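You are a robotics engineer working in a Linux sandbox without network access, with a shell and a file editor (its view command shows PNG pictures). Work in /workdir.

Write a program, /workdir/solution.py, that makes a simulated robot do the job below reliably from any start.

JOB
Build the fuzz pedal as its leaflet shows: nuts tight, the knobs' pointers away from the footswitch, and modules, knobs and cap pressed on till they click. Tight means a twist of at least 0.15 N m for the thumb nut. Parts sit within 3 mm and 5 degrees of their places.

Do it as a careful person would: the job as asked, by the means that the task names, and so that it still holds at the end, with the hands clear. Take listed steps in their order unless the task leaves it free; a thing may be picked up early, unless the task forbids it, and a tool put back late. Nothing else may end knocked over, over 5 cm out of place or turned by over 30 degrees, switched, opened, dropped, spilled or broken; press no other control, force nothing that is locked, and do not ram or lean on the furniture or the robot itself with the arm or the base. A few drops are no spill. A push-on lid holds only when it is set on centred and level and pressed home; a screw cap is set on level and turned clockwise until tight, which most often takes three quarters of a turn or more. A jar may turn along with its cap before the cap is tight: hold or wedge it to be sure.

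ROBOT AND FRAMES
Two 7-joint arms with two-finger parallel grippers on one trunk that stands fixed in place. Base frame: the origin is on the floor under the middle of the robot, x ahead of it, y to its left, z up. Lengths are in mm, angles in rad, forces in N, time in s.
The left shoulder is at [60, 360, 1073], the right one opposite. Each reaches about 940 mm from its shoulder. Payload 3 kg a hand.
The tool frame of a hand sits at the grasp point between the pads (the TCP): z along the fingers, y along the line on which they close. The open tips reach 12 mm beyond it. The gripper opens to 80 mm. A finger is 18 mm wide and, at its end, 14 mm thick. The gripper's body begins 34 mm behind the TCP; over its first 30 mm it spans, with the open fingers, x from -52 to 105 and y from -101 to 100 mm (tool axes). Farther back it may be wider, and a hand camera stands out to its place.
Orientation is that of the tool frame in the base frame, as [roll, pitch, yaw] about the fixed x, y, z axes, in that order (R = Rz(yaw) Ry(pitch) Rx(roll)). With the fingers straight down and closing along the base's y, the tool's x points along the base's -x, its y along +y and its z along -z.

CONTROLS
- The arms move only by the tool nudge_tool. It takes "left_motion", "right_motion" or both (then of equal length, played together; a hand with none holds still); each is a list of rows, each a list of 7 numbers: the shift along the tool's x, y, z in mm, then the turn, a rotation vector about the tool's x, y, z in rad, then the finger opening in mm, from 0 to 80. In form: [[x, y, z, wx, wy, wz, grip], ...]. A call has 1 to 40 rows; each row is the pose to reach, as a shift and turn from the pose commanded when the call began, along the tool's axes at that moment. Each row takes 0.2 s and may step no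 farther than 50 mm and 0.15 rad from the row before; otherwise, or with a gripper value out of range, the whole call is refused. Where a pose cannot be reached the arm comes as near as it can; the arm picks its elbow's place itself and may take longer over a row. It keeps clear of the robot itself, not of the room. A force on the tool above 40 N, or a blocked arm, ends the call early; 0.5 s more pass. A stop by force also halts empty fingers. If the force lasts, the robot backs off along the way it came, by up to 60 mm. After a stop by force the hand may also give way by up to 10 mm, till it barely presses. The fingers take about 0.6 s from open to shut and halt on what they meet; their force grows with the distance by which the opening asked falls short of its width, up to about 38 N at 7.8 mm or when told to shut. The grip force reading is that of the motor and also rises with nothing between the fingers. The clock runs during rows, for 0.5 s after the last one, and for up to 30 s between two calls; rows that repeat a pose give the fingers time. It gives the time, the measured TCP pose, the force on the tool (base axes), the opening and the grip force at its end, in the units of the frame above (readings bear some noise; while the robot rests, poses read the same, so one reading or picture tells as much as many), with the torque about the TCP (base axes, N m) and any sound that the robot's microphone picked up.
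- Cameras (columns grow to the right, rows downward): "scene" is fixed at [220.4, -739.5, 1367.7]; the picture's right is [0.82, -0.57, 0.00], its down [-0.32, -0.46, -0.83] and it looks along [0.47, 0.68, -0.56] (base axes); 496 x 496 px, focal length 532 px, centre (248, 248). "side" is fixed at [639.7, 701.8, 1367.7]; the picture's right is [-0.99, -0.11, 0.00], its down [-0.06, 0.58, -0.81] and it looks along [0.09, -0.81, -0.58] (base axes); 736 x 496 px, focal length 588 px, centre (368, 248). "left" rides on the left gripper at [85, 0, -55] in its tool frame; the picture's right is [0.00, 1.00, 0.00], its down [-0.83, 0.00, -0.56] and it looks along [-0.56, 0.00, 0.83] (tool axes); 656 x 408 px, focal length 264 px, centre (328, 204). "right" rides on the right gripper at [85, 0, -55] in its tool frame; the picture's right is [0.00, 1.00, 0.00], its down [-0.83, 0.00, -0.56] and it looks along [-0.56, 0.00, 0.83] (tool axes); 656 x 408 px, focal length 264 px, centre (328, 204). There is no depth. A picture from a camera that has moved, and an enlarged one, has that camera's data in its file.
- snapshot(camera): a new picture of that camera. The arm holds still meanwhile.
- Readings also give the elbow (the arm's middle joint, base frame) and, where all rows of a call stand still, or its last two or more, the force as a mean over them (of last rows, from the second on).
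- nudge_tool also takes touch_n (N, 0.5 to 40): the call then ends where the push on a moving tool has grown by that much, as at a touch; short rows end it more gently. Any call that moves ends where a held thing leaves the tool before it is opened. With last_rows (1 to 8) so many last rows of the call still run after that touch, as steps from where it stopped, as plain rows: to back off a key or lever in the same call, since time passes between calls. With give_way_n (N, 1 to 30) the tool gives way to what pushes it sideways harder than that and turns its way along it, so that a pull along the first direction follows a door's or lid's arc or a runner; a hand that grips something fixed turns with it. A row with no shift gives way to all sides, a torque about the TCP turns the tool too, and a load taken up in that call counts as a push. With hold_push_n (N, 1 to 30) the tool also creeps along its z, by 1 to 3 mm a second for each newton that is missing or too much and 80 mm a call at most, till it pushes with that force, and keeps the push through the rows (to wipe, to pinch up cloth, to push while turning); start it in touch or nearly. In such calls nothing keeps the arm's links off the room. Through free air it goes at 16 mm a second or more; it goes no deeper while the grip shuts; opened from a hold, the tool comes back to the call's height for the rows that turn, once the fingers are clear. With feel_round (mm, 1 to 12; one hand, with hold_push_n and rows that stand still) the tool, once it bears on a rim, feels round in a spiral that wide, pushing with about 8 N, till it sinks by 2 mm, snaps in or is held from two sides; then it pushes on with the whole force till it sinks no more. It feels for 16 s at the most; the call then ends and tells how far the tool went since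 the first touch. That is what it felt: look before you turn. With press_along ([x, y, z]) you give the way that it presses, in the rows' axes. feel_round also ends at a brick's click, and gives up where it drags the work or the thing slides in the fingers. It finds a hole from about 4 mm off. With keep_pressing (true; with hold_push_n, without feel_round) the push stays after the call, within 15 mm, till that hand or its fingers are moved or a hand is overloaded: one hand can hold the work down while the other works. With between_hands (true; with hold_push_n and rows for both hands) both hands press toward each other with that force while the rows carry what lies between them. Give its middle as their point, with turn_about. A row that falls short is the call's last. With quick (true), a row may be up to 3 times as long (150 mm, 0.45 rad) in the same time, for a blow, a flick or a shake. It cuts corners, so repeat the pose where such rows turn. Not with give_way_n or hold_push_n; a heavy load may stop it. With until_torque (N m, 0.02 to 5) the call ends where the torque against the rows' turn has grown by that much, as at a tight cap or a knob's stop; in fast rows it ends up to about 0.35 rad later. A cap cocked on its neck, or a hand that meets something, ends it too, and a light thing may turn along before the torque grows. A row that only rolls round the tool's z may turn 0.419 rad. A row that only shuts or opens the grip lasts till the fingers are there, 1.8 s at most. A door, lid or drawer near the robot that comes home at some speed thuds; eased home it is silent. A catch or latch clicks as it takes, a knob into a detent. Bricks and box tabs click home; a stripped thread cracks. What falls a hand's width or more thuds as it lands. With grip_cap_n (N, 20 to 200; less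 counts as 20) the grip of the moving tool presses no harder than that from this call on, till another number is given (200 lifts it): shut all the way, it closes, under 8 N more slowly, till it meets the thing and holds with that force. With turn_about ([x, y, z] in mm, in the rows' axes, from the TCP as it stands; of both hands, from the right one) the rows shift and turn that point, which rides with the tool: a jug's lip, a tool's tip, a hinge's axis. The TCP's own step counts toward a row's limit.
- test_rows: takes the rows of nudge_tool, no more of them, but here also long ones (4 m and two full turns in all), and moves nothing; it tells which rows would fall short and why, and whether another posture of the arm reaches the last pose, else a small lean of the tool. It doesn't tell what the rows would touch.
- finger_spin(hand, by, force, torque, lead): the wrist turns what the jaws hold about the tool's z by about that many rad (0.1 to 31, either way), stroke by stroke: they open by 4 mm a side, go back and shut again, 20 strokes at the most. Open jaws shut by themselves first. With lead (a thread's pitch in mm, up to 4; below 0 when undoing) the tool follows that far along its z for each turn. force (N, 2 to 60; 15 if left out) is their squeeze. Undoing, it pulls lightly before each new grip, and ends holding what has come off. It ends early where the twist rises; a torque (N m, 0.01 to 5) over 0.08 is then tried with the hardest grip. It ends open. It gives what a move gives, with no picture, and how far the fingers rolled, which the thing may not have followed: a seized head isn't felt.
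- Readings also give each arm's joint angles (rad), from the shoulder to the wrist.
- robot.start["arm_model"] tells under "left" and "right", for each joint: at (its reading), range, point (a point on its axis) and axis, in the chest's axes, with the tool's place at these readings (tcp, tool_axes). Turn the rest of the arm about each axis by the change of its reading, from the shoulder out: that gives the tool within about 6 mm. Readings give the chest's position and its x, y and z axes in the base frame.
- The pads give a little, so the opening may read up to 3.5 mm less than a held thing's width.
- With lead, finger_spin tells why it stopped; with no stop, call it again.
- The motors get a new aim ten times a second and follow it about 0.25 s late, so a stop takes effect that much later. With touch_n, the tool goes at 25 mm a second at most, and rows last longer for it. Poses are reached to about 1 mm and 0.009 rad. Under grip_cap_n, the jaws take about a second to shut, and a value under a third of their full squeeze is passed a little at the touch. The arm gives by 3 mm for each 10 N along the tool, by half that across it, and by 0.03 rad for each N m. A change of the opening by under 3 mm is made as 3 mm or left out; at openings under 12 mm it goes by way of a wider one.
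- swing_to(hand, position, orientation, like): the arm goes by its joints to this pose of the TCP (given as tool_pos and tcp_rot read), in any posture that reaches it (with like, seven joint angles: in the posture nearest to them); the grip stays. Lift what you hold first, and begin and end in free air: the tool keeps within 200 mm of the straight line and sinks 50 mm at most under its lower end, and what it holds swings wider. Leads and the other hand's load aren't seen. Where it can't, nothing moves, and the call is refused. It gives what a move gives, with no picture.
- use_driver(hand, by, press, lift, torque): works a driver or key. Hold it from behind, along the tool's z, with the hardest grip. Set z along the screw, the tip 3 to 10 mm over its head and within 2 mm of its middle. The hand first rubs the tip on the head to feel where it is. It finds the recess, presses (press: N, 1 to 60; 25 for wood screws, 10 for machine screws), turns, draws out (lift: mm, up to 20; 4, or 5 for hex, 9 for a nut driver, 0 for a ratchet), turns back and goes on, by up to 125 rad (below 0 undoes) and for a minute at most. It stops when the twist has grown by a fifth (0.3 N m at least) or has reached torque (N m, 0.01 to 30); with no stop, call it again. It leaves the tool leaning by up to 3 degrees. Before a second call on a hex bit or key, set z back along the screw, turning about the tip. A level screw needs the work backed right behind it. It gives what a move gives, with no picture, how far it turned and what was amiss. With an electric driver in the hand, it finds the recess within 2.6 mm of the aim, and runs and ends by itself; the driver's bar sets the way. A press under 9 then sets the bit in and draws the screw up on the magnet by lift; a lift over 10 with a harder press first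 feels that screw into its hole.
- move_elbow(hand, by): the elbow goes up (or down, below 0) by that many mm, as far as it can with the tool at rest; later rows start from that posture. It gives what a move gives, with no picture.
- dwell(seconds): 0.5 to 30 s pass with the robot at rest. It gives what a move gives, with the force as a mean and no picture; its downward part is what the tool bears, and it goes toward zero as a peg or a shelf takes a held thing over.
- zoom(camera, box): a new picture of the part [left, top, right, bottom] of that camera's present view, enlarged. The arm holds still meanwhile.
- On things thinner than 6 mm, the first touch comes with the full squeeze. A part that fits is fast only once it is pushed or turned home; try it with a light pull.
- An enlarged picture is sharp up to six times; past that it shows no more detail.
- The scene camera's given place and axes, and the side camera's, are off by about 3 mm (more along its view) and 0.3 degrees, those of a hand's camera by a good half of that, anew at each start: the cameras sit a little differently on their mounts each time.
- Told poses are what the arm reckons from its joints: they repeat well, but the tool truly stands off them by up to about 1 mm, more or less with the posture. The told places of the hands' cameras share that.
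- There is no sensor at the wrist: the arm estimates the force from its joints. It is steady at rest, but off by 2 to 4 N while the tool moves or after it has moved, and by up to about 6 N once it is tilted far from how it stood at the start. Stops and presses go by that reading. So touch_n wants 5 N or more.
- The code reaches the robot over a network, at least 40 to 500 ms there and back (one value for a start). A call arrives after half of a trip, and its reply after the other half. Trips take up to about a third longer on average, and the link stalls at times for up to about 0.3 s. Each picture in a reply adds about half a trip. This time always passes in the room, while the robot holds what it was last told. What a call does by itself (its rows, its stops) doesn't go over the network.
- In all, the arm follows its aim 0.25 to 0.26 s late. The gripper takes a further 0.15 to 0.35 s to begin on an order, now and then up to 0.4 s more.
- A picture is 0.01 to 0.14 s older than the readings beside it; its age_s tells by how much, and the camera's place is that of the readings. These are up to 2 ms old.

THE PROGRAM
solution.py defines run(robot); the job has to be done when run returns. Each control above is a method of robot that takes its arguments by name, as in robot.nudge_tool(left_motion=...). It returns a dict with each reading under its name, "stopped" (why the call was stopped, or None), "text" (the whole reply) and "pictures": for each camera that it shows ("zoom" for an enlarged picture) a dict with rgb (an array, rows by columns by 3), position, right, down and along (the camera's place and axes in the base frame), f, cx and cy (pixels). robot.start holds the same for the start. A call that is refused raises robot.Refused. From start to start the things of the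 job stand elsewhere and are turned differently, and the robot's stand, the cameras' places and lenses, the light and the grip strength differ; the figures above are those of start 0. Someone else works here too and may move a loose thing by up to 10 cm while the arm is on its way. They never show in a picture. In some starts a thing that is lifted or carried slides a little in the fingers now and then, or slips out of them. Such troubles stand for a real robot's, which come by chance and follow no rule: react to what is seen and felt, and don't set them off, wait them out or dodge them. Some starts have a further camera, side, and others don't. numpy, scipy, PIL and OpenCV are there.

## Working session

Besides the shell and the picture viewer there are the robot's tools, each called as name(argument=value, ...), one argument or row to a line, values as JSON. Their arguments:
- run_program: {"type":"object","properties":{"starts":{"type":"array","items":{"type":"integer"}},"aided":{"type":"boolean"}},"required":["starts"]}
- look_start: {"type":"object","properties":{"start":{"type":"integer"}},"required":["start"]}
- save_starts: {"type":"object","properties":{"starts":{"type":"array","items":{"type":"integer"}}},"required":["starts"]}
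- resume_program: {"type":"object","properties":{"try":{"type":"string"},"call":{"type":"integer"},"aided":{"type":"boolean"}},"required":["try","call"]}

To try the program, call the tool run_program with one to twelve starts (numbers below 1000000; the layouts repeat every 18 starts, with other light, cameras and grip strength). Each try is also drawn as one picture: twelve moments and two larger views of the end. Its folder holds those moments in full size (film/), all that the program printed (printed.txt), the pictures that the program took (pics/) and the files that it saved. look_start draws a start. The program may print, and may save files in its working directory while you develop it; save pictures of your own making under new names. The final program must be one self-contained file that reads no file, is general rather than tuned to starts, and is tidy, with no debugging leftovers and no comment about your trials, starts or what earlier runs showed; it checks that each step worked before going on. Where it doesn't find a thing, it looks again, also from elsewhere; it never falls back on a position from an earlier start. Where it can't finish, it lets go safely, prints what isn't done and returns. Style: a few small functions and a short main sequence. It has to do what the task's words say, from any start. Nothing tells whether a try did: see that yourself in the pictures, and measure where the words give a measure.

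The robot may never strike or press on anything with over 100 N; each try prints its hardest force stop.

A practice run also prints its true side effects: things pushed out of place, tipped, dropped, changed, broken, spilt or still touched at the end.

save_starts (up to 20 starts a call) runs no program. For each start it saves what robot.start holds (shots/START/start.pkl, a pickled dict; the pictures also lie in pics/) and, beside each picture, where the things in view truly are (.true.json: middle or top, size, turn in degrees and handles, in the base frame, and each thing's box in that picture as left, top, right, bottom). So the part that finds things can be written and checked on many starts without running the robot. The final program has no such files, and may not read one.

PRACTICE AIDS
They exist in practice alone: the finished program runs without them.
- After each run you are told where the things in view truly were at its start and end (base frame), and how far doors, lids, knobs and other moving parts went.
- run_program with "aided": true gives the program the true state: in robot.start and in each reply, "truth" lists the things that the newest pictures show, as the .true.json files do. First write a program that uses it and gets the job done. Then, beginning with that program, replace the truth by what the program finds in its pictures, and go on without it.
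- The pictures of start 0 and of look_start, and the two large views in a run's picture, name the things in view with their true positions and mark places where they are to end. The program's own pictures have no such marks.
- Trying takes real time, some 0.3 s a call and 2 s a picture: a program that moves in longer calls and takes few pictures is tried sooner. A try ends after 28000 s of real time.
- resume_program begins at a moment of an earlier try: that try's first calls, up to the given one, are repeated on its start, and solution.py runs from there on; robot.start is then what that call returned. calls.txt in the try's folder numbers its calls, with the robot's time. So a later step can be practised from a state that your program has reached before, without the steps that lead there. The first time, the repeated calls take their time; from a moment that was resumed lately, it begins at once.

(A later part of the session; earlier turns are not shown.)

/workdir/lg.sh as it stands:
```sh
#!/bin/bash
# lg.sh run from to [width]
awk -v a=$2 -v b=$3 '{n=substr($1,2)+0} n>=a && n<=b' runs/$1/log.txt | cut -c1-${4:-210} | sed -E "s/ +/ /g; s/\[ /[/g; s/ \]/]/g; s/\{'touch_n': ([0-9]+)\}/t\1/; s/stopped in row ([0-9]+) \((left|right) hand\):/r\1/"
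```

```bash
cd /workdir; for a in "28 625 862" "34 471 765"; do set -- $a; ./lg.sh 069_start$1 $2 $3 220 | grep "locate\| fit \|TROUBLE\|TOOK\|NO WAY\|TAKE\|FAILED\|INSERTED" | sed -E 's/ d \[[^]]*\] \[[^]]*\]//' | cut -c1-140; echo; done
```

```text
[625 1279s] TROUBLE the right hand did not get where it was to go attempt>mount>put_in>insert>travel>go>required
[643 1300s] TAKE knob [728.51 12.73 798.54]
[648 1335s] locate knob r 2.12 m 0.95 z [0. -0. 1.] [730.7 13.46 793.09] yaw -18.6 lean 0.1 | T [-0.3 -0.5 -0.6] yaw -18 tilt 0
[651 1339s] fit knob m 0.93 [730.55 13.5 793.44] yaw -18.4 lean 0.6 | T [-0.5 -0.5 -0.3] yaw -18 tilt 0
[654 1344s] TOOK left w 18.8 cost 0.01 tilt 0.02 final
[665 1359s] INSERTED knob [0.18 -0.28 0.27] yaw 0.3 lean 0.4
[671 1368s] TAKE knob [729.87 56.06 817.16]
[673 1371s] locate knob r 1.60 m 0.57 z [-0. -0. 1.] [722.34 57.88 806.16] yaw -5.5 lean 0.2 | T [-8.7 1.9 13.5] yaw 1 tilt 0
[676 1381s] fit knob m 0.29 [724.74 57.19 802.87] yaw -7.2 lean 2.6 | T [-6.6 1.3 10.2] yaw 1 tilt 0
[676 1381s] TROUBLE the knob is not where it was attempt>mount>put_in>fetch>take>miss
[691 1397s] TAKE knob [616.9 56.04 757.9]
[695 1434s] locate knob r 1.38 m 0.67 z [-0.8 0. -0.6] [614.38 67.17 771.04] yaw 61.1 lean 127.9 | T [-123.2 11.2 -35.1] yaw 1 tilt 0
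[698 1448s] locate knob r 1.60 m 0.79 z [0.8 -0. -0.5] [606.71 69.26 781.21] yaw -120.7 lean 122.8 | T [-117.3 13.2 -24.3] yaw 1 tilt 0
[701 1461s] locate knob r 1.35 m 0.63 z [-0.8 -0. -0.6] [611.04 69.77 780.24] yaw 60.2 lean 124.5 | T [-126.8 13.7 -25.5] yaw 1 tilt 0
[705 1476s] fit knob m 0.11 [610.89 69.53 780.8] yaw 59.8 lean 123.7 | T [-127. 13.5 -24.8] yaw 1 tilt 0
[705 1476s] TROUBLE the knob is not where it was attempt>mount>put_in>fetch>take>miss
[719 1488s] TAKE knob [616.96 81.92 756.58]
[723 1524s] locate knob r 1.16 m 0.65 z [-0.6 -0.1 0.8] [615.27 73.48 756.15] yaw -156.1 lean 37.2 | T [-120.7 16.7 -38.2] yaw 1 tilt 0
[725 1533s] locate knob r 1.34 m 0.46 z [-0.9 0.5 0.] [616.93 62.36 768.9] yaw 29.0 lean 90.0 | T [-121.2 10.6 -32.1] yaw 1 tilt 0
[725 1533s] NO WAY
[725 1533s] TAKE knob [609.82 66.62 768.9]
[729 1549s] locate knob r 1.13 m 0.38 z [-0.7 -0.7 0.] [603.44 82.15 767.54] yaw 105.0 lean 89.8 | T [-133.4 20.3 -33.4] yaw 1 tilt 0
[731 1558s] locate knob r 1.40 m 0.60 z [-1. 0. -0.2] [626.25 74.96 770.24] yaw -172.9 lean 101.5 | T [-112.9 19. -32.4] yaw 1 tilt 0
[733 1570s] locate knob r 1.13 m 0.41 z [-0. 1. 0.] [601.84 64.46 769.] yaw -147.5 lean 89.8 | T [-129.5 16.7 -32.] yaw 1 tilt 0
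[735 1580s] locate knob r 1.36 m 0.63 z [-0.9 0. -0.5] [614.81 78.97 775.86] yaw 82.8 lean 121.1 | T [-123.3 23. -29.4] yaw 1 tilt 0
[737 1594s] locate knob r 1.21 m 0.41 z [0. 1. -0.] [612.06 63.36 769.16] yaw -30.7 lean 90.0 | T [-118.8 15.7 -31.8] yaw 1 tilt 0
[739 1603s] locate knob r 1.47 m 0.73 z [0.3 0.5 0.8] [609.46 71.75 763.44] yaw -74.5 lean 32.3 | T [-119.4 19.6 -30.5] yaw 1 tilt 0
[742 1615s] fit knob m 0.10 [609.39 71.64 763.24] yaw -74.3 lean 32.5 | T [-119.3 19.5 -30.8] yaw 1 tilt 0
[742 1615s] TROUBLE the knob is not where it was attempt>mount>put_in>fetch>take>miss
[757 1632s] TAKE knob [614.12 48.84 757.26]
[760 1664s] locate knob r 1.35 m 0.52 z [-1. -0. -0.2] [628.47 57.79 760.99] yaw 155.0 lean 99.3 | T [-110.7 1.8 -41.4] yaw 1 tilt 0
[760 1664s] NO WAY
[760 1664s] TAKE lid [688.85 14.57 779.]
[765 1678s] fit shut case m 0.72 [690.91 13.15 787.84] yaw 0.1 lean 0.0 | T [-0.1 -1.9 -18.9] yaw 0 tilt 0
[768 1683s] TOOK left w 10 cost 0.09 tilt 0.01 final
[772 1690s] TAKE knob [620.29 57.78 759.65]
[774 1696s] locate knob r 0.89 m 0.16 z [-0.1 1. 0.] [609.19 41.7 757.65] yaw -23.4 lean 90.0 | T [-171.8 24.9 -43.3] yaw 0 tilt 0
[776 1704s] locate knob r 1.28 m 0.59 z [-0.6 0.2 0.8] [613.25 71.07 759.66] yaw -177.8 lean 37.6 | T [-174.4 28. -32.8] yaw 2 tilt 0
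[776 1704s] NO WAY
[776 1704s] TAKE lid [739.3 -17.19 779.09]
[781 1726s] fit shut case m 0.71 [739.4 -17.38 787.87] yaw -0.5 lean 0.0 | T [-0.6 -1.4 -18.9] yaw 0 tilt 0
[784 1730s] TOOK left w 10 cost 0.08 tilt 0.00 final
[788 1737s] TAKE knob [608.59 73.05 766.23]
[792 1747s] locate knob r 1.26 m 0.41 z [-0.7 0.7 0.] [621.63 65.49 769.21] yaw 136.9 lean 89.8 | T [-119.4 19.2 -29.8] yaw 2 tilt 0
[794 1754s] locate knob r 1.41 m 0.73 z [-0. -0.5 0.9] [607.76 70.13 765.54] yaw -76.0 lean 28.1 | T [-127.6 14.2 -26.1] yaw 2 tilt 0
[797 1765s] locate knob r 1.44 m 0.44 z [0. 1. -0.] [608.47 44.2 769.28] yaw -150.5 lean 90.2 | T [-122.5 21.5 -31.7] yaw 1 tilt 0
[799 1774s] locate knob r 1.38 m 0.54 z [-0.7 0.7 -0.] [626.6 59.18 769.25] yaw -107.6 lean 90.1 | T [-114. 13.3 -29.8] yaw 2 tilt 0
[804 1791s] locate knob r 1.37 m 0.86 z [0.6 -0.7 0.3] [593.03 90.96 767.98] yaw -63.8 lean 70.2 | T [-136.6 33.3 -28.2] yaw 2 tilt 0
[809 1802s] fit knob m 0.07 [592.41 91.27 768.77] yaw -62.5 lean 74.6 | T [-137. 33.6 -28.] yaw 2 tilt 0
[809 1802s] TROUBLE the knob is not where it was attempt>mount>put_in>fetch>take>miss
[823 1815s] TAKE knob [730.99 36.87 816.91]
[826 1847s] locate knob r 1.65 m 0.48 z [0. 0. 1.] [728.72 24.79 806.59] yaw -0.0 lean 0.1 | T [-2.3 -6.2 13.9] yaw 1 tilt 0
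[829 1857s] fit knob m 0.21 [728.31 25. 806.74] yaw 1.7 lean 1.8 | T [-2.5 -6.2 14.] yaw 1 tilt 0
[829 1857s] TROUBLE the knob is not where it was attempt>mount>put_in>fetch>take>miss
[843 1871s] TAKE knob [727.43 -2.22 810.2]
[846 1903s] locate knob r 1.52 m 0.59 z [-0. -0.5 0.9] [730.93 -11.22 810.29] yaw 26.3 lean 31.6 | T [-0.2 -4.6 16.4] yaw 1 tilt 0
[848 1911s] locate knob r 1.57 m 0.45 z [0. 0. 1.] [732.75 -28.04 807.8] yaw -3.8 lean 0.0 | T [1.8 -17. 15.1] yaw 1 tilt 0
[850 1920s] locate knob r 1.21 m 0.90 z [-0. -0. 1.] [730.86 -9.17 793.14] yaw 0.3 lean 0.1 | T [-0.1 1.8 0.4] yaw 1 tilt 0
[853 1926s] fit knob m 0.86 [730.88 -8.98 792.88] yaw 1.4 lean 0.2 | T [-0.1 2. 0.2] yaw 1 tilt 0
[856 1932s] TOOK right w 18.8 cost 0.10 tilt 0.00 final
[861 1935s] REFIND FAILED shut case best 0.15 [690.5 -9.12 787.93] yaw 0.1 lean 0.0 | T [-4.5 37.9 -29.8] yaw -6 tilt 13
[861 1935s] TROUBLE the lid is not seen where it should be run>attempt

[471 1153s] TROUBLE the right hand did not get where it was to go attempt>mount>put_in>insert>travel>go>required
[488 1175s] TAKE knob [605.66 4.6 756.46]
[492 1213s] locate knob r 1.92 m 0.88 z [0. 0. 1.] [603.9 8.53 747.48] yaw 30.2 lean 0.2 | T [-0.1 1.6 -0.2] yaw 31 tilt 0
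[495 1218s] fit knob m 0.88 [603.86 8.44 747.5] yaw 30.6 lean 0.3 | T [-0.1 1.5 -0.2] yaw 31 tilt 0
[498 1225s] TOOK left w 18.8 cost 0.23 tilt 0.15 aside [602.2 86.88 748.59] yaw 0.0 lean 0.0
[505 1239s] TAKE knob [602.2 86.88 756.89]
[507 1241s] locate knob r 2.01 m 0.84 z [0. 0. 1.] [601.96 86.86 747.19] yaw 1.1 lean 0.0 | T [-1. 0.9 -0.5] yaw 1 tilt 0
[510 1246s] fit knob m 0.82 [601.92 87.09 747.56] yaw 0.9 lean 0.1 | T [-1.1 1.1 -0.1] yaw 1 tilt 0
[513 1252s] TOOK left w 18.8 cost 0.01 tilt 0.00 final
[558 1384s] TROUBLE the knob does not go into its place attempt>mount>put_in>insert
[581 1418s] TAKE knob [603.14 84.55 755.32]
[585 1455s] locate knob r 2.00 m 0.84 z [-0. 0. 1.] [601.36 87.14 747.31] yaw 0.9 lean 0.1 | T [-0.6 1.1 -0.4] yaw 1 tilt 0
[588 1460s] fit knob m 0.84 [601.32 87.11 747.45] yaw 1.0 lean 0.2 | T [-0.7 1.1 -0.3] yaw 1 tilt 0
[591 1467s] TOOK left w 18.8 cost 0.01 tilt 0.01 final
[603 1495s] INSERTED knob [0.85 -1.24 0.64] yaw -0.6 lean 0.3
[617 1520s] TAKE knob [718.91 94.79 758.8]
[619 1526s] locate knob r 1.03 m 0.72 z [1. -0. -0.] [725.04 68.62 763.43] yaw -107.3 lean 90.5 | T [20.3 7.3 -36.7] yaw -2 tilt 87
[621 1537s] locate knob r 0.96 m 0.57 z [0. 0.8 -0.6] [715.25 79.87 766.61] yaw 65.6 lean 127.8 | T [2.3 25.4 -38.5] yaw -2 tilt 87
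[621 1537s] TROUBLE the knob is not where it was attempt>mount>put_in>fetch>take>approach>look>miss
[636 1563s] TAKE knob [719.31 44.89 811.72]
[640 1600s] locate knob r 1.49 m 0.94 z [-0. 0. 1.] [720.64 37.64 793.95] yaw -0.2 lean 0.4 | T [-1.4 1.7 1.2] yaw -1 tilt 0
[643 1606s] fit knob m 0.88 [721.9 37.28 792.] yaw -1.4 lean 0.3 | T [-0.1 1.3 -0.7] yaw -1 tilt 0
[646 1612s] TOOK left w 18.8 cost 0.36 tilt 0.00 final
[651 1616s] REFIND FAILED shut case best 0.15 [682.35 -6.53 787.82] yaw -0.9 lean 0.1 | T [-1.7 43.5 -34.9] yaw 0 tilt 3
[651 1616s] TROUBLE the lid is not seen where it should be attempt>mount>put_in>insert>see_pedal>refind>required
[673 1652s] TAKE knob [699.42 2.77 800.37]
[677 1690s] locate knob r 1.49 m 0.43 z [-1. 0.2 -0.] [695.8 3.23 817.52] yaw 46.2 lean 90.0 | T [-16.3 2.2 17.5] yaw 53 tilt 87
[679 1699s] locate knob r 1.81 m 0.69 z [-0.6 -0.8 0.] [707.53 10.57 800.64] yaw 114.1 lean 89.6 | T [-1.3 0.8 0.7] yaw 53 tilt 87
[679 1699s] NO WAY
[679 1699s] TAKE knob [702.67 3.85 800.71]
[681 1712s] locate knob r 2.07 m 0.88 z [-0.6 -0.8 0.] [707.77 10.49 800.06] yaw -125.7 lean 89.7 | T [-1.1 0.8 0.1] yaw 53 tilt 87
[681 1712s] NO WAY
[681 1712s] TROUBLE no way to take the knob attempt>mount>put_in>fetch>set_free>required
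[695 1730s] TAKE knob [721.11 46.61 815.54]
[698 1762s] locate knob r 1.69 m 0.64 z [0. 0. 1.] [725.04 42.59 799.47] yaw -2.0 lean 0.1 | T [0.1 6.6 6.8] yaw 0 tilt 0
[701 1768s] fit knob m 0.53 [724.17 38.6 794.11] yaw -0.6 lean 0.2 | T [-0.9 2.6 1.4] yaw 0 tilt 0
[704 1775s] TOOK left w 18.8 cost 0.03 tilt 0.01 final
[709 1779s] REFIND FAILED shut case best 0.13 [684.96 -6.4 787.76] yaw -0.5 lean 0.1 | T [-0.1 36.6 -31.] yaw -4 tilt 11
[709 1779s] TROUBLE the lid is not seen where it should be attempt>mount>put_in>insert>see_pedal>refind>required
[732 1818s] TAKE knob [701.98 6.53 800.05]
[736 1855s] locate knob r 1.45 m 0.61 z [-0.9 -0. -0.5] [691.5 9.38 828.07] yaw 76.9 lean 119.3 | T [-22.7 2.2 24.] yaw 54 tilt 87
[740 1872s] locate knob r 1.39 m 0.59 z [0.3 -0. 1.] [930.26 3.72 746.71] yaw -106.4 lean 16.8 | T [205.7 -37.3 -46.3] yaw 1 tilt 0
[740 1872s] NO WAY
[740 1872s] TAKE knob [932.66 3.67 754.65]
[740 1872s] TROUBLE the knob is out of reach attempt>mount>put_in>fetch>take>approach>required
[755 1900s] TAKE knob [725.85 43.76 802.23]
[758 1934s] locate knob r 1.43 m 0.37 z [0. 0. 1.] [722.96 29.51 808.79] yaw 2.4 lean 0.0 | T [-4. -11.5 16.1] yaw 1 tilt 0
[760 1945s] locate knob r 1.44 m 0.65 z [0.6 -0.3 0.8] [731.51 38.58 811.88] yaw 58.2 lean 38.7 | T [9.1 -4.8 17.4] yaw 1 tilt 0
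[760 1945s] NO WAY
[760 1945s] TAKE knob [736.1 36.15 818.35]
[762 1978s] locate knob r 1.42 m 0.39 z [0. 0. 1.] [738.32 35.33 807.28] yaw 6.9 lean 0.2 | T [11.3 -5.6 14.6] yaw 1 tilt 0
[764 1989s] locate knob r 1.45 m 0.44 z [-0. 0. 1.] [728.46 26.79 808.88] yaw 3.9 lean 0.1 | T [1.5 -14.2 16.2] yaw 1 tilt 0
[764 1989s] TROUBLE the knob is not where it was run>attempt
```

```bash
cd /workdir; ./lg.sh 069_start29 930 1012 230 | grep -v "True$" | sed -E 's/ d \[[^]]*\] \[[^]]*\]//; s/ q .*//' | grep -v " [lr] [0-9]* .* g [0-9.]* [0-9.]* *$" | cut -c1-190
```

```text
[931 2356s] SURVEY mat [752.77 34.46 748.02] yaw 0.0 lean 0.0
[931 2356s] cap [657.68 -84.77 753.14] yaw 1.2 lean 0.2 
[931 2356s] TAKE cap [657.68 -84.77 753.14]
[934 2378s] locate cap r 2.25 m 0.97 z [-0. -0. 1.] [657.28 -83.81 747.61] yaw -2.4 lean 0.0 | T [0.3 -0.8 0.2] yaw -179 tilt 0
[936 2384s] l 6 [656.38 -84.96 783.15] e [-0.48 0.14 0.03] [3. 2. -2.] F [-1.4 -0.8 -1.2] g 30.1 29.9 t10
[937 2384s] fit cap m 0.91 [657.28 -83.71 747.79] yaw -2.7 lean 0.0 | T [0.3 -0.7 0.4] yaw -179 tilt 0
[938 2386s] l 4 [656.89 -85.05 775.8] e [0.05 -0.06 0.51] [-7. -2. 4.] F [0.4 0.2 -1.4] g 30.1 29.9 t8
[939 2389s] l 7 [656.89 -85.05 763.5] e [0.04 -0.06 0.21] [2. -4. -5.] F [1.3 -0.7 -1.1] g 30.1 29.9 t8
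[940 2390s] TOOK left w 24.1 cost 0.23 tilt 0.15 aside [602.81 -70.6 748.03] yaw -0.0 lean 0.0
[944 2398s] l 5 [602.69 -71.85 767.1] e [0.29 0.11 0.36] [2. -2. 0.] F [-0.8 -1.3 -1.6] g 0.0 22.5 t9
[945 2401s] l 9 [602.19 -71.95 763.4] e [-0.21 0.01 2.66] [2. -2. 0.] F [0.5 -2.4 0.4] g 0.0 22.5 t7 r8 TOUCH
[947 2405s] TAKE cap [602.81 -70.6 754.6]
[950 2411s] locate cap r 2.03 m 0.87 z [0. 0. 1.] [603.53 -70.37 747.74] yaw -2.2 lean 0.1 | T [0.5 -0.4 0.3] yaw -176 tilt 0
[952 2417s] l 6 [603.63 -70.06 783.04] e [0.08 0.29 -0.3] [-2. -3. 4.] F [0.9 -2. -1.] g 30.1 30.6 t10
[953 2417s] fit cap m 0.88 [603.57 -70.26 747.77] yaw -3.3 lean 0.1 | T [0.6 -0.3 0.3] yaw -176 tilt 0
[954 2420s] l 4 [603.12 -70.21 775.03] e [-0.46 0.05 -0.34] [-4. -2. -4.] F [-0.3 -1.2 0.2] g 30.1 30.6 t8
[955 2422s] l 6 [603.62 -70.11 762.83] e [0.04 0.15 -0.54] [5. 3. -2.] F [1. -1.5 -1.] g 30.1 30.6 t8
[956 2423s] TOOK left w 24.1 cost 0.01 tilt 0.01 final
[957 2423s] refind cap m 0.96/1 [603.73 -69.85 747.48] yaw -3.4 lean 0.0 | T [0.7 0.1 -0.9] yaw -176 tilt 0
[960 2429s] refind cap m 0.88/2 [654.16 13.73 818.79] yaw -1.6 lean 0.4 | T [1.1 -0.3 -0.6] yaw -174 tilt 0
[961 2429s] refind shut case m 0.71/2 [692.72 12.74 787.38] yaw -1.5 lean 0.0 | T [0.7 -0.3 -19.4] yaw -2 tilt 0
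[963 2434s] l 4 [655.87 14.05 828.84] e [-0.17 0.48 0.11] [6. 3. -0.] F [0.2 -2.1 -1.4] g 0.0 23.0 t8
[964 2434s] refind cap m 0.62/2 [655.25 14.27 813.66] yaw -1.7 lean 0.4 | T [0.3 0.2 -0.8] yaw -174 tilt 0
[965 2434s] refind shut case m 0.77/2 [692.59 12.79 787.27] yaw -1.3 lean 0.0 | T [0.6 -0.2 -19.5] yaw -2 tilt 0
[966 2438s] l 6 [655.5 13.72 821.62] e [-0.38 0.24 -0.02] [-7. -0. 2.] F [-0.7 -1. -1.2] g 0.0 23.0 t8
[967 2444s] l 24 [655.9 13.52 810.52] e [0.02 0.04 3.88] [-7. -0. 2.] F [-0.5 1.1 0.1] g 0.0 23.0 t6 r21 TOUCH
[967 2444s] INSERTED cap [0.03 -0.07 0.88] yaw 0.1 lean 0.4
[968 2449s] l 40 [656.2 12.22 806.22] e [0.3 -1.3 35.7] [1. -0. -0.] F [1.8 0.5 -0.9] g 0.0 23.0 t24 r18 TOUCH
[969 2455s] l 40 [656.6 12.82 803.42] e [0.7 -0.7 32.9] [-0. -6. 2.] F [-1. -0.8 1.7] g 0.0 23.0 t30 r25 TOUCH
[970 2461s] l 40 [657.4 12.72 803.02] e [1.5 -0.8 32.5] [2. -3. -3.] F [-2.6 1.1 2.6] g 0.0 23.0 t36 r27 TOUCH
[971 2468s] l 40 [657.6 12.62 803.02] e [1.7 -0.9 32.5] [2. -5. -3.] F [-1.1 -0.5 2.] g 0.0 23.0 t40 r27 the force on the tool passed its limit at 40 N (the readings are from after 
[971 2468s] TROUBLE the cap does not click attempt>mount>put_in>required
[976 2477s] l 5 [603.6 -70.48 765.42] e [-0.26 -0.03 -0.51] [2. -2. 1.] F [1. -1.3 -1.6] g 0.0 23.0 t9
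[977 2480s] l 8 [603.6 -70.38 760.22] e [-0.26 0.07 0.29] [1. -2. 1.] F [1.1 -0.4 -1.3] g 0.0 23.0 t7
[994 2506s] SURVEY mat [752.77 34.46 748.02] yaw 0.0 lean 0.0
[994 2506s] cap [601.22 -71.36 753.1] yaw -0.4 lean 0.2 
[994 2506s] TAKE cap [601.22 -71.36 753.1]
[998 2531s] locate cap r 2.03 m 0.87 z [-0. -0. 1.] [602.64 -71.42 746.95] yaw 0.6 lean 0.1 | T [0.6 -1.4 -0.5] yaw -171 tilt 0
[1000 2536s] r 6 [602.95 -71.78 782.16] e [0.3 -0.3 -0.4] [-1. -4. -0.] F [0.4 0.1 1.] g 30.1 30.6 t10
[1001 2536s] fit cap m 0.87 [602.62 -71.44 746.94] yaw 0.5 lean 0.0 | T [0.6 -1.4 -0.5] yaw -171 tilt 0
[1002 2539s] r 4 [602.94 -71.71 774.39] e [0.33 -0.26 -0.16] [1. -4. 2.] F [0.2 1. 3.1] g 30.1 30.6 t8
[1003 2541s] r 6 [602.54 -71.81 762.69] e [-0.07 -0.36 0.14] [1. -4. 2.] F [-1.2 0.9 1.4] g 30.1 30.6 t8
[1004 2543s] TOOK right w 24.1 cost 0.01 tilt 0.00 final
[1005 2543s] refind cap m 0.96/1 [603.16 -71.88 746.8] yaw 0.5 lean 0.5 | T [1.1 -0.9 -1.6] yaw -171 tilt 0
[1008 2549s] refind cap m 0.87/2 [654.43 13.86 818.61] yaw -1.5 lean 0.2 | T [1.4 -1.1 -0.8] yaw -173 tilt 1
[1009 2549s] refind shut case m 0.73/2 [693.37 11.71 787.48] yaw -1.7 lean 0.0 | T [1.4 -1.3 -19.3] yaw -2 tilt 0
[1011 2555s] r 4 [656.18 12.27 829.31] e [-0.04 -0.39 -0.16] [-3. 3. 3.] F [0. 0.6 0.5] g 0.0 22.5 t8
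[1012 2555s] refind cap m 0.75/2 [656.22 12.26 813.74] yaw -1.4 lean 0.2 | T [1.2 -0.7 -0.7] yaw -173 tilt 1
```

```bash
cd /workdir && ls && cat build.sh && wc -l src/* && cat src/e_find.py
```

```text
__pycache__
build.sh
collect.py
cp
dev.py
dims.pkl
dims.py
dims2.py
exp.py
exp_invert.py
fing.pkl
fing.py
fing2.py
fitdev.py
hooks.py
lg.sh
lib.py
limit.txt
mk_looks.py
mont.py
o1.txt
o2.txt
picof.py
pics
reach.pkl
runs
shots
solution.py
solution_042.py
solution_050.py
solution_061.py
src
src_bak1
src_bak2
src_bak3
src_bak4
src_bak5
src_bak6
src_bak7
start0
t_a2.py
t_a3.py
t_a4.py
t_atop.py
t_bench.py
t_cal.py
t_cal2.py
t_fits.py
t_in.py
t_knob.py
t_lid.py
t_loc.py
t_mot.py
t_plan.py
t_press.py
t_reach.py
t_rest.py
t_rsurvey.py
t_slips.py
t_survey.py
t_track.py
t_vis.py
t_wind.py
tri.py
v
#!/bin/bash
# build.sh final -> self-contained solution.py ; build.sh dev -> logging version
cd /workdir
if [ "$1" = dev ]; then echo "exec(open('/workdir/lib.py').read()); exec(open('/workdir/hooks.py').read())" > solution.py
else cat src/[a-h]_*.py > solution.py; fi
python -m py_compile solution.py && wc -l solution.py
  203 src/a_geom.py
  192 src/b_parts.py
  215 src/c_view.py
  259 src/d_arm.py
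  131 src/e_find.py
  201 src/f_plan.py
  192 src/g_bench.py
  224 src/h_job.py
 1617 total


# ---------------------------------------------------------------- finding things

PEDAL_SPREAD = [2, 2, 0.12, 0.0007, 0.0007, 0.02]


def mat_grey(view):
    """The colour of the mat, which is the least red of the large things in the middle of the table."""
    points = np.array([(x, y, TABLE) for x in range(590, 920, 10) for y in range(-250, 250, 10)])
    columns, rows = view.project(points[view.shows(points)]).astype(int).T
    colours = cv2.blur(view.rgb, (5, 5))[rows, columns].astype(float)
    warmth = colours[:, 0] / (colours[:, 2] + 1)
    return colours[np.abs(warmth - np.percentile(warmth, 35)) < 0.15].mean(axis=0)


def find_mat(views):
    cells = np.stack(np.meshgrid(np.arange(500, 1000, 2), np.arange(-640, 640, 2), TABLE), axis=-1)[:, :, 0]
    votes = sum(cv2.remap(view.colours(0.6)["grey"] - np.float32(0.25), view.project(cells).astype(np.float32),
                          None, cv2.INTER_NEAREST) for view in views)
    sums = cv2.blur(votes, (173, 368), borderType=cv2.BORDER_CONSTANT)
    guess = level(cells[np.unravel_index(sums.argmax(), sums.shape)])
    pose, _ = fit(SHAPES["mat"], guess, views, [20, 20, 10, 0.002, 0.002, 0.03], reach=8)
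    return Part("mat", level(pose[:3, 3], yaw_of(pose)))


def colour_spots(kind, view, known, relief, count, atop):
    """The places in a view where a part's colour is densest, beside the known parts or else atop them."""
    shape, colour, grain = SHAPES[kind], MAIN_COLOUR[kind], (view.eye[2] - TABLE) / view.f
    taken, size = view.covered(known, 6 / grain), int(shape.radius / grain)
    mask = view.colours(grain)[colour] & (taken & ~view.covered(known, 2 / grain, (None, colour)) if atop else ~taken)
    density, spots = cv2.blur(cv2.blur(mask.astype(np.float32), (size, size)), (size, size)), []
    while len(spots) < count and density.max() > 0.12:
        pixel = np.array(np.unravel_index(density.argmax(), density.shape))[::-1]
        cv2.circle(density, pixel, int(1.3 * size), 0, -1)
        place = view.landing(shape, pixel, relief)
        if 555 < place[0] < 980 and abs(place[1]) < 570 and view.shows(place[None])[0]:
            spots.append(place)
    return spots


def bore_merit(kind, pose, view):
    """Positive where a bore that faces the camera is seen, negative where it is missing."""
    if kind not in BORES or len(view.contours(BORES[kind], pose)[0]) < 8:
        return 0
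    _, match = fit(BORES[kind], pose, [view], [0.3] * 3 + [0.01] * 3, 0.8)
    return min(match - 0.4, 0.2) * min(1.5, 3 * abs(unit(view.eye - pose[:3, 3]) @ pose[:3, 2]))


def oddness(kind, pose):
    """How unlikely it is that a part lies so: all but the modules mostly stand upright."""
    return 0 if kind in SOCKETS else 0.3 * np.sin(lean_of(pose)) + 0.1 * (lean_of(pose) > 2)


def locate(kind, view, middle, span, relief, expected=None):
    """Looks for a part that rests on the relief within span of a point; gives a rating, the match and its pose.

    A small part is sought more thoroughly where it is expected in a certain pose."""
    def add(guesses, uneven):
        for rating, pose in guesses:
            pose, match = fit(shape, pose, [view], spread_on(uneven), max(2.0, shape.radius / 20))
            rating += bore_merit(kind, pose, view) if thorough else -oddness(kind, pose)
            hidden = max(0, 0.7 - view.shows(apply(pose, shape.filling)).mean())
            options.append((rating + match - uneven * 3 / shape.radius - 2 * hidden, match, pose))

    def best():
        return max(options, key=lambda option: option[0])

    shape, options = SHAPES[kind], []
    small = shape.radius < 30
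    thorough = small and expected is not None
    place = view.landing(shape, view.project(middle), relief) - shape.middle[2] * UP
    search = Search(shape, view, place + shape.middle[2] * UP, span)
    flats = search.leaders((resting(shape, rest, place) for rest in RESTS[kind]), 16 if small else 3)
    add(flats, False)
    if expected is not None:
        add([search.rate(expected)], is_uneven(shape, expected, relief))
    for rating, pose in flats[:3]:
        if best()[1] < 0.78 and is_uneven(shape, pose, relief):
            propped = search.prop(pose, relief)
            add([propped, search.climb(*propped), search.climb(rating, pose)], True)
    if thorough and best()[1] < (0.85 if is_uneven(shape, best()[2], relief) else 0.6):
        add(search.leaders((resting(shape, turn, place) for turn in spun(LEANS, *RESTS[kind])), 8), True)
    return best()


def track(part, view):
    """The pose of a large part that may have been moved by a hand's width or, less likely, swung round."""
    search, options = Search(part.shape, view, part.middle, 125), []
    for yaws in np.split(np.linspace(-np.pi / 4, 7 * np.pi / 4, 160), 4):
        rating, pose = search.best(turned(part.pose, yaw * UP) for yaw in yaws)
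        pose, match = fit(part.shape, sweep(part.shape, pose, view, [12, 4]), [view], PEDAL_SPREAD)
        options.append((rating + match - 0.04 * angle_between(pose, part.pose), pose))
    return max(options, key=lambda option: option[0])[1]


def refind(part, view, spread, axes=np.eye(3)):
    """The exact pose of a part that may have slid along the first two axes or turned about the third."""
    pose, match = fit(part.shape, part.pose, [view], spread, 1.5, axes)
    for spans, enough in (([4], 0.9), ([min(24, 0.6 * part.shape.radius), 4], 0.52)):
        if match < enough:
            other, rival = fit(part.shape, sweep(part.shape, part.pose, view, spans, axes), [view], spread, 1.0, axes)
            pose, match = (other, rival) if rival > match + 0.08 else (pose, match)
    required(match > 0.4, f"the {part.kind} is not seen where it should be")
    return pose


def is_uneven(shape, pose, relief):
    return np.ptp(relief.under(apply(pose, shape.filling), 9)) > 1


def spread_on(uneven):
    return [4, 4, 4, 0.1, 0.1, 0.2] if uneven else [4, 4, 1, 0.007, 0.007, 0.2]


def find_parts(kind, count, views, mat, known, misses=()):
    """The likeliest parts of a kind in the views, other than the known ones, each with its rating.

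    Places where a closer look has missed such a part count for less."""
    shape, relief, options, found = SHAPES[kind], Relief(mat, known), [], []
    for atop, view in product({False, any(part.mounted for part in known)}, views):
        for spot in colour_spots(kind, view, known, relief, count + (1 if shape.radius > 20 else 4), atop):
            if spot[1] * np.sign(view.eye[1]) > -120:
                rating, _, pose = locate(kind, view, spot, max(10, 0.45 * shape.radius), relief)
                missed = sum(miss.kind == kind and np.linalg.norm((miss.pose - pose)[:3, 3]) < 20 for miss in misses)
                options.append((rating - 0.3 * missed - 0.2 * atop, pose))
    for rating, pose in sorted(options, key=lambda option: -option[0]):
        part = Part(kind, pose)
        if all(np.linalg.norm(part.middle - other.middle) > 1.3 * shape.radius for _, other in found):
            found.append((rating, part))
    return found
```

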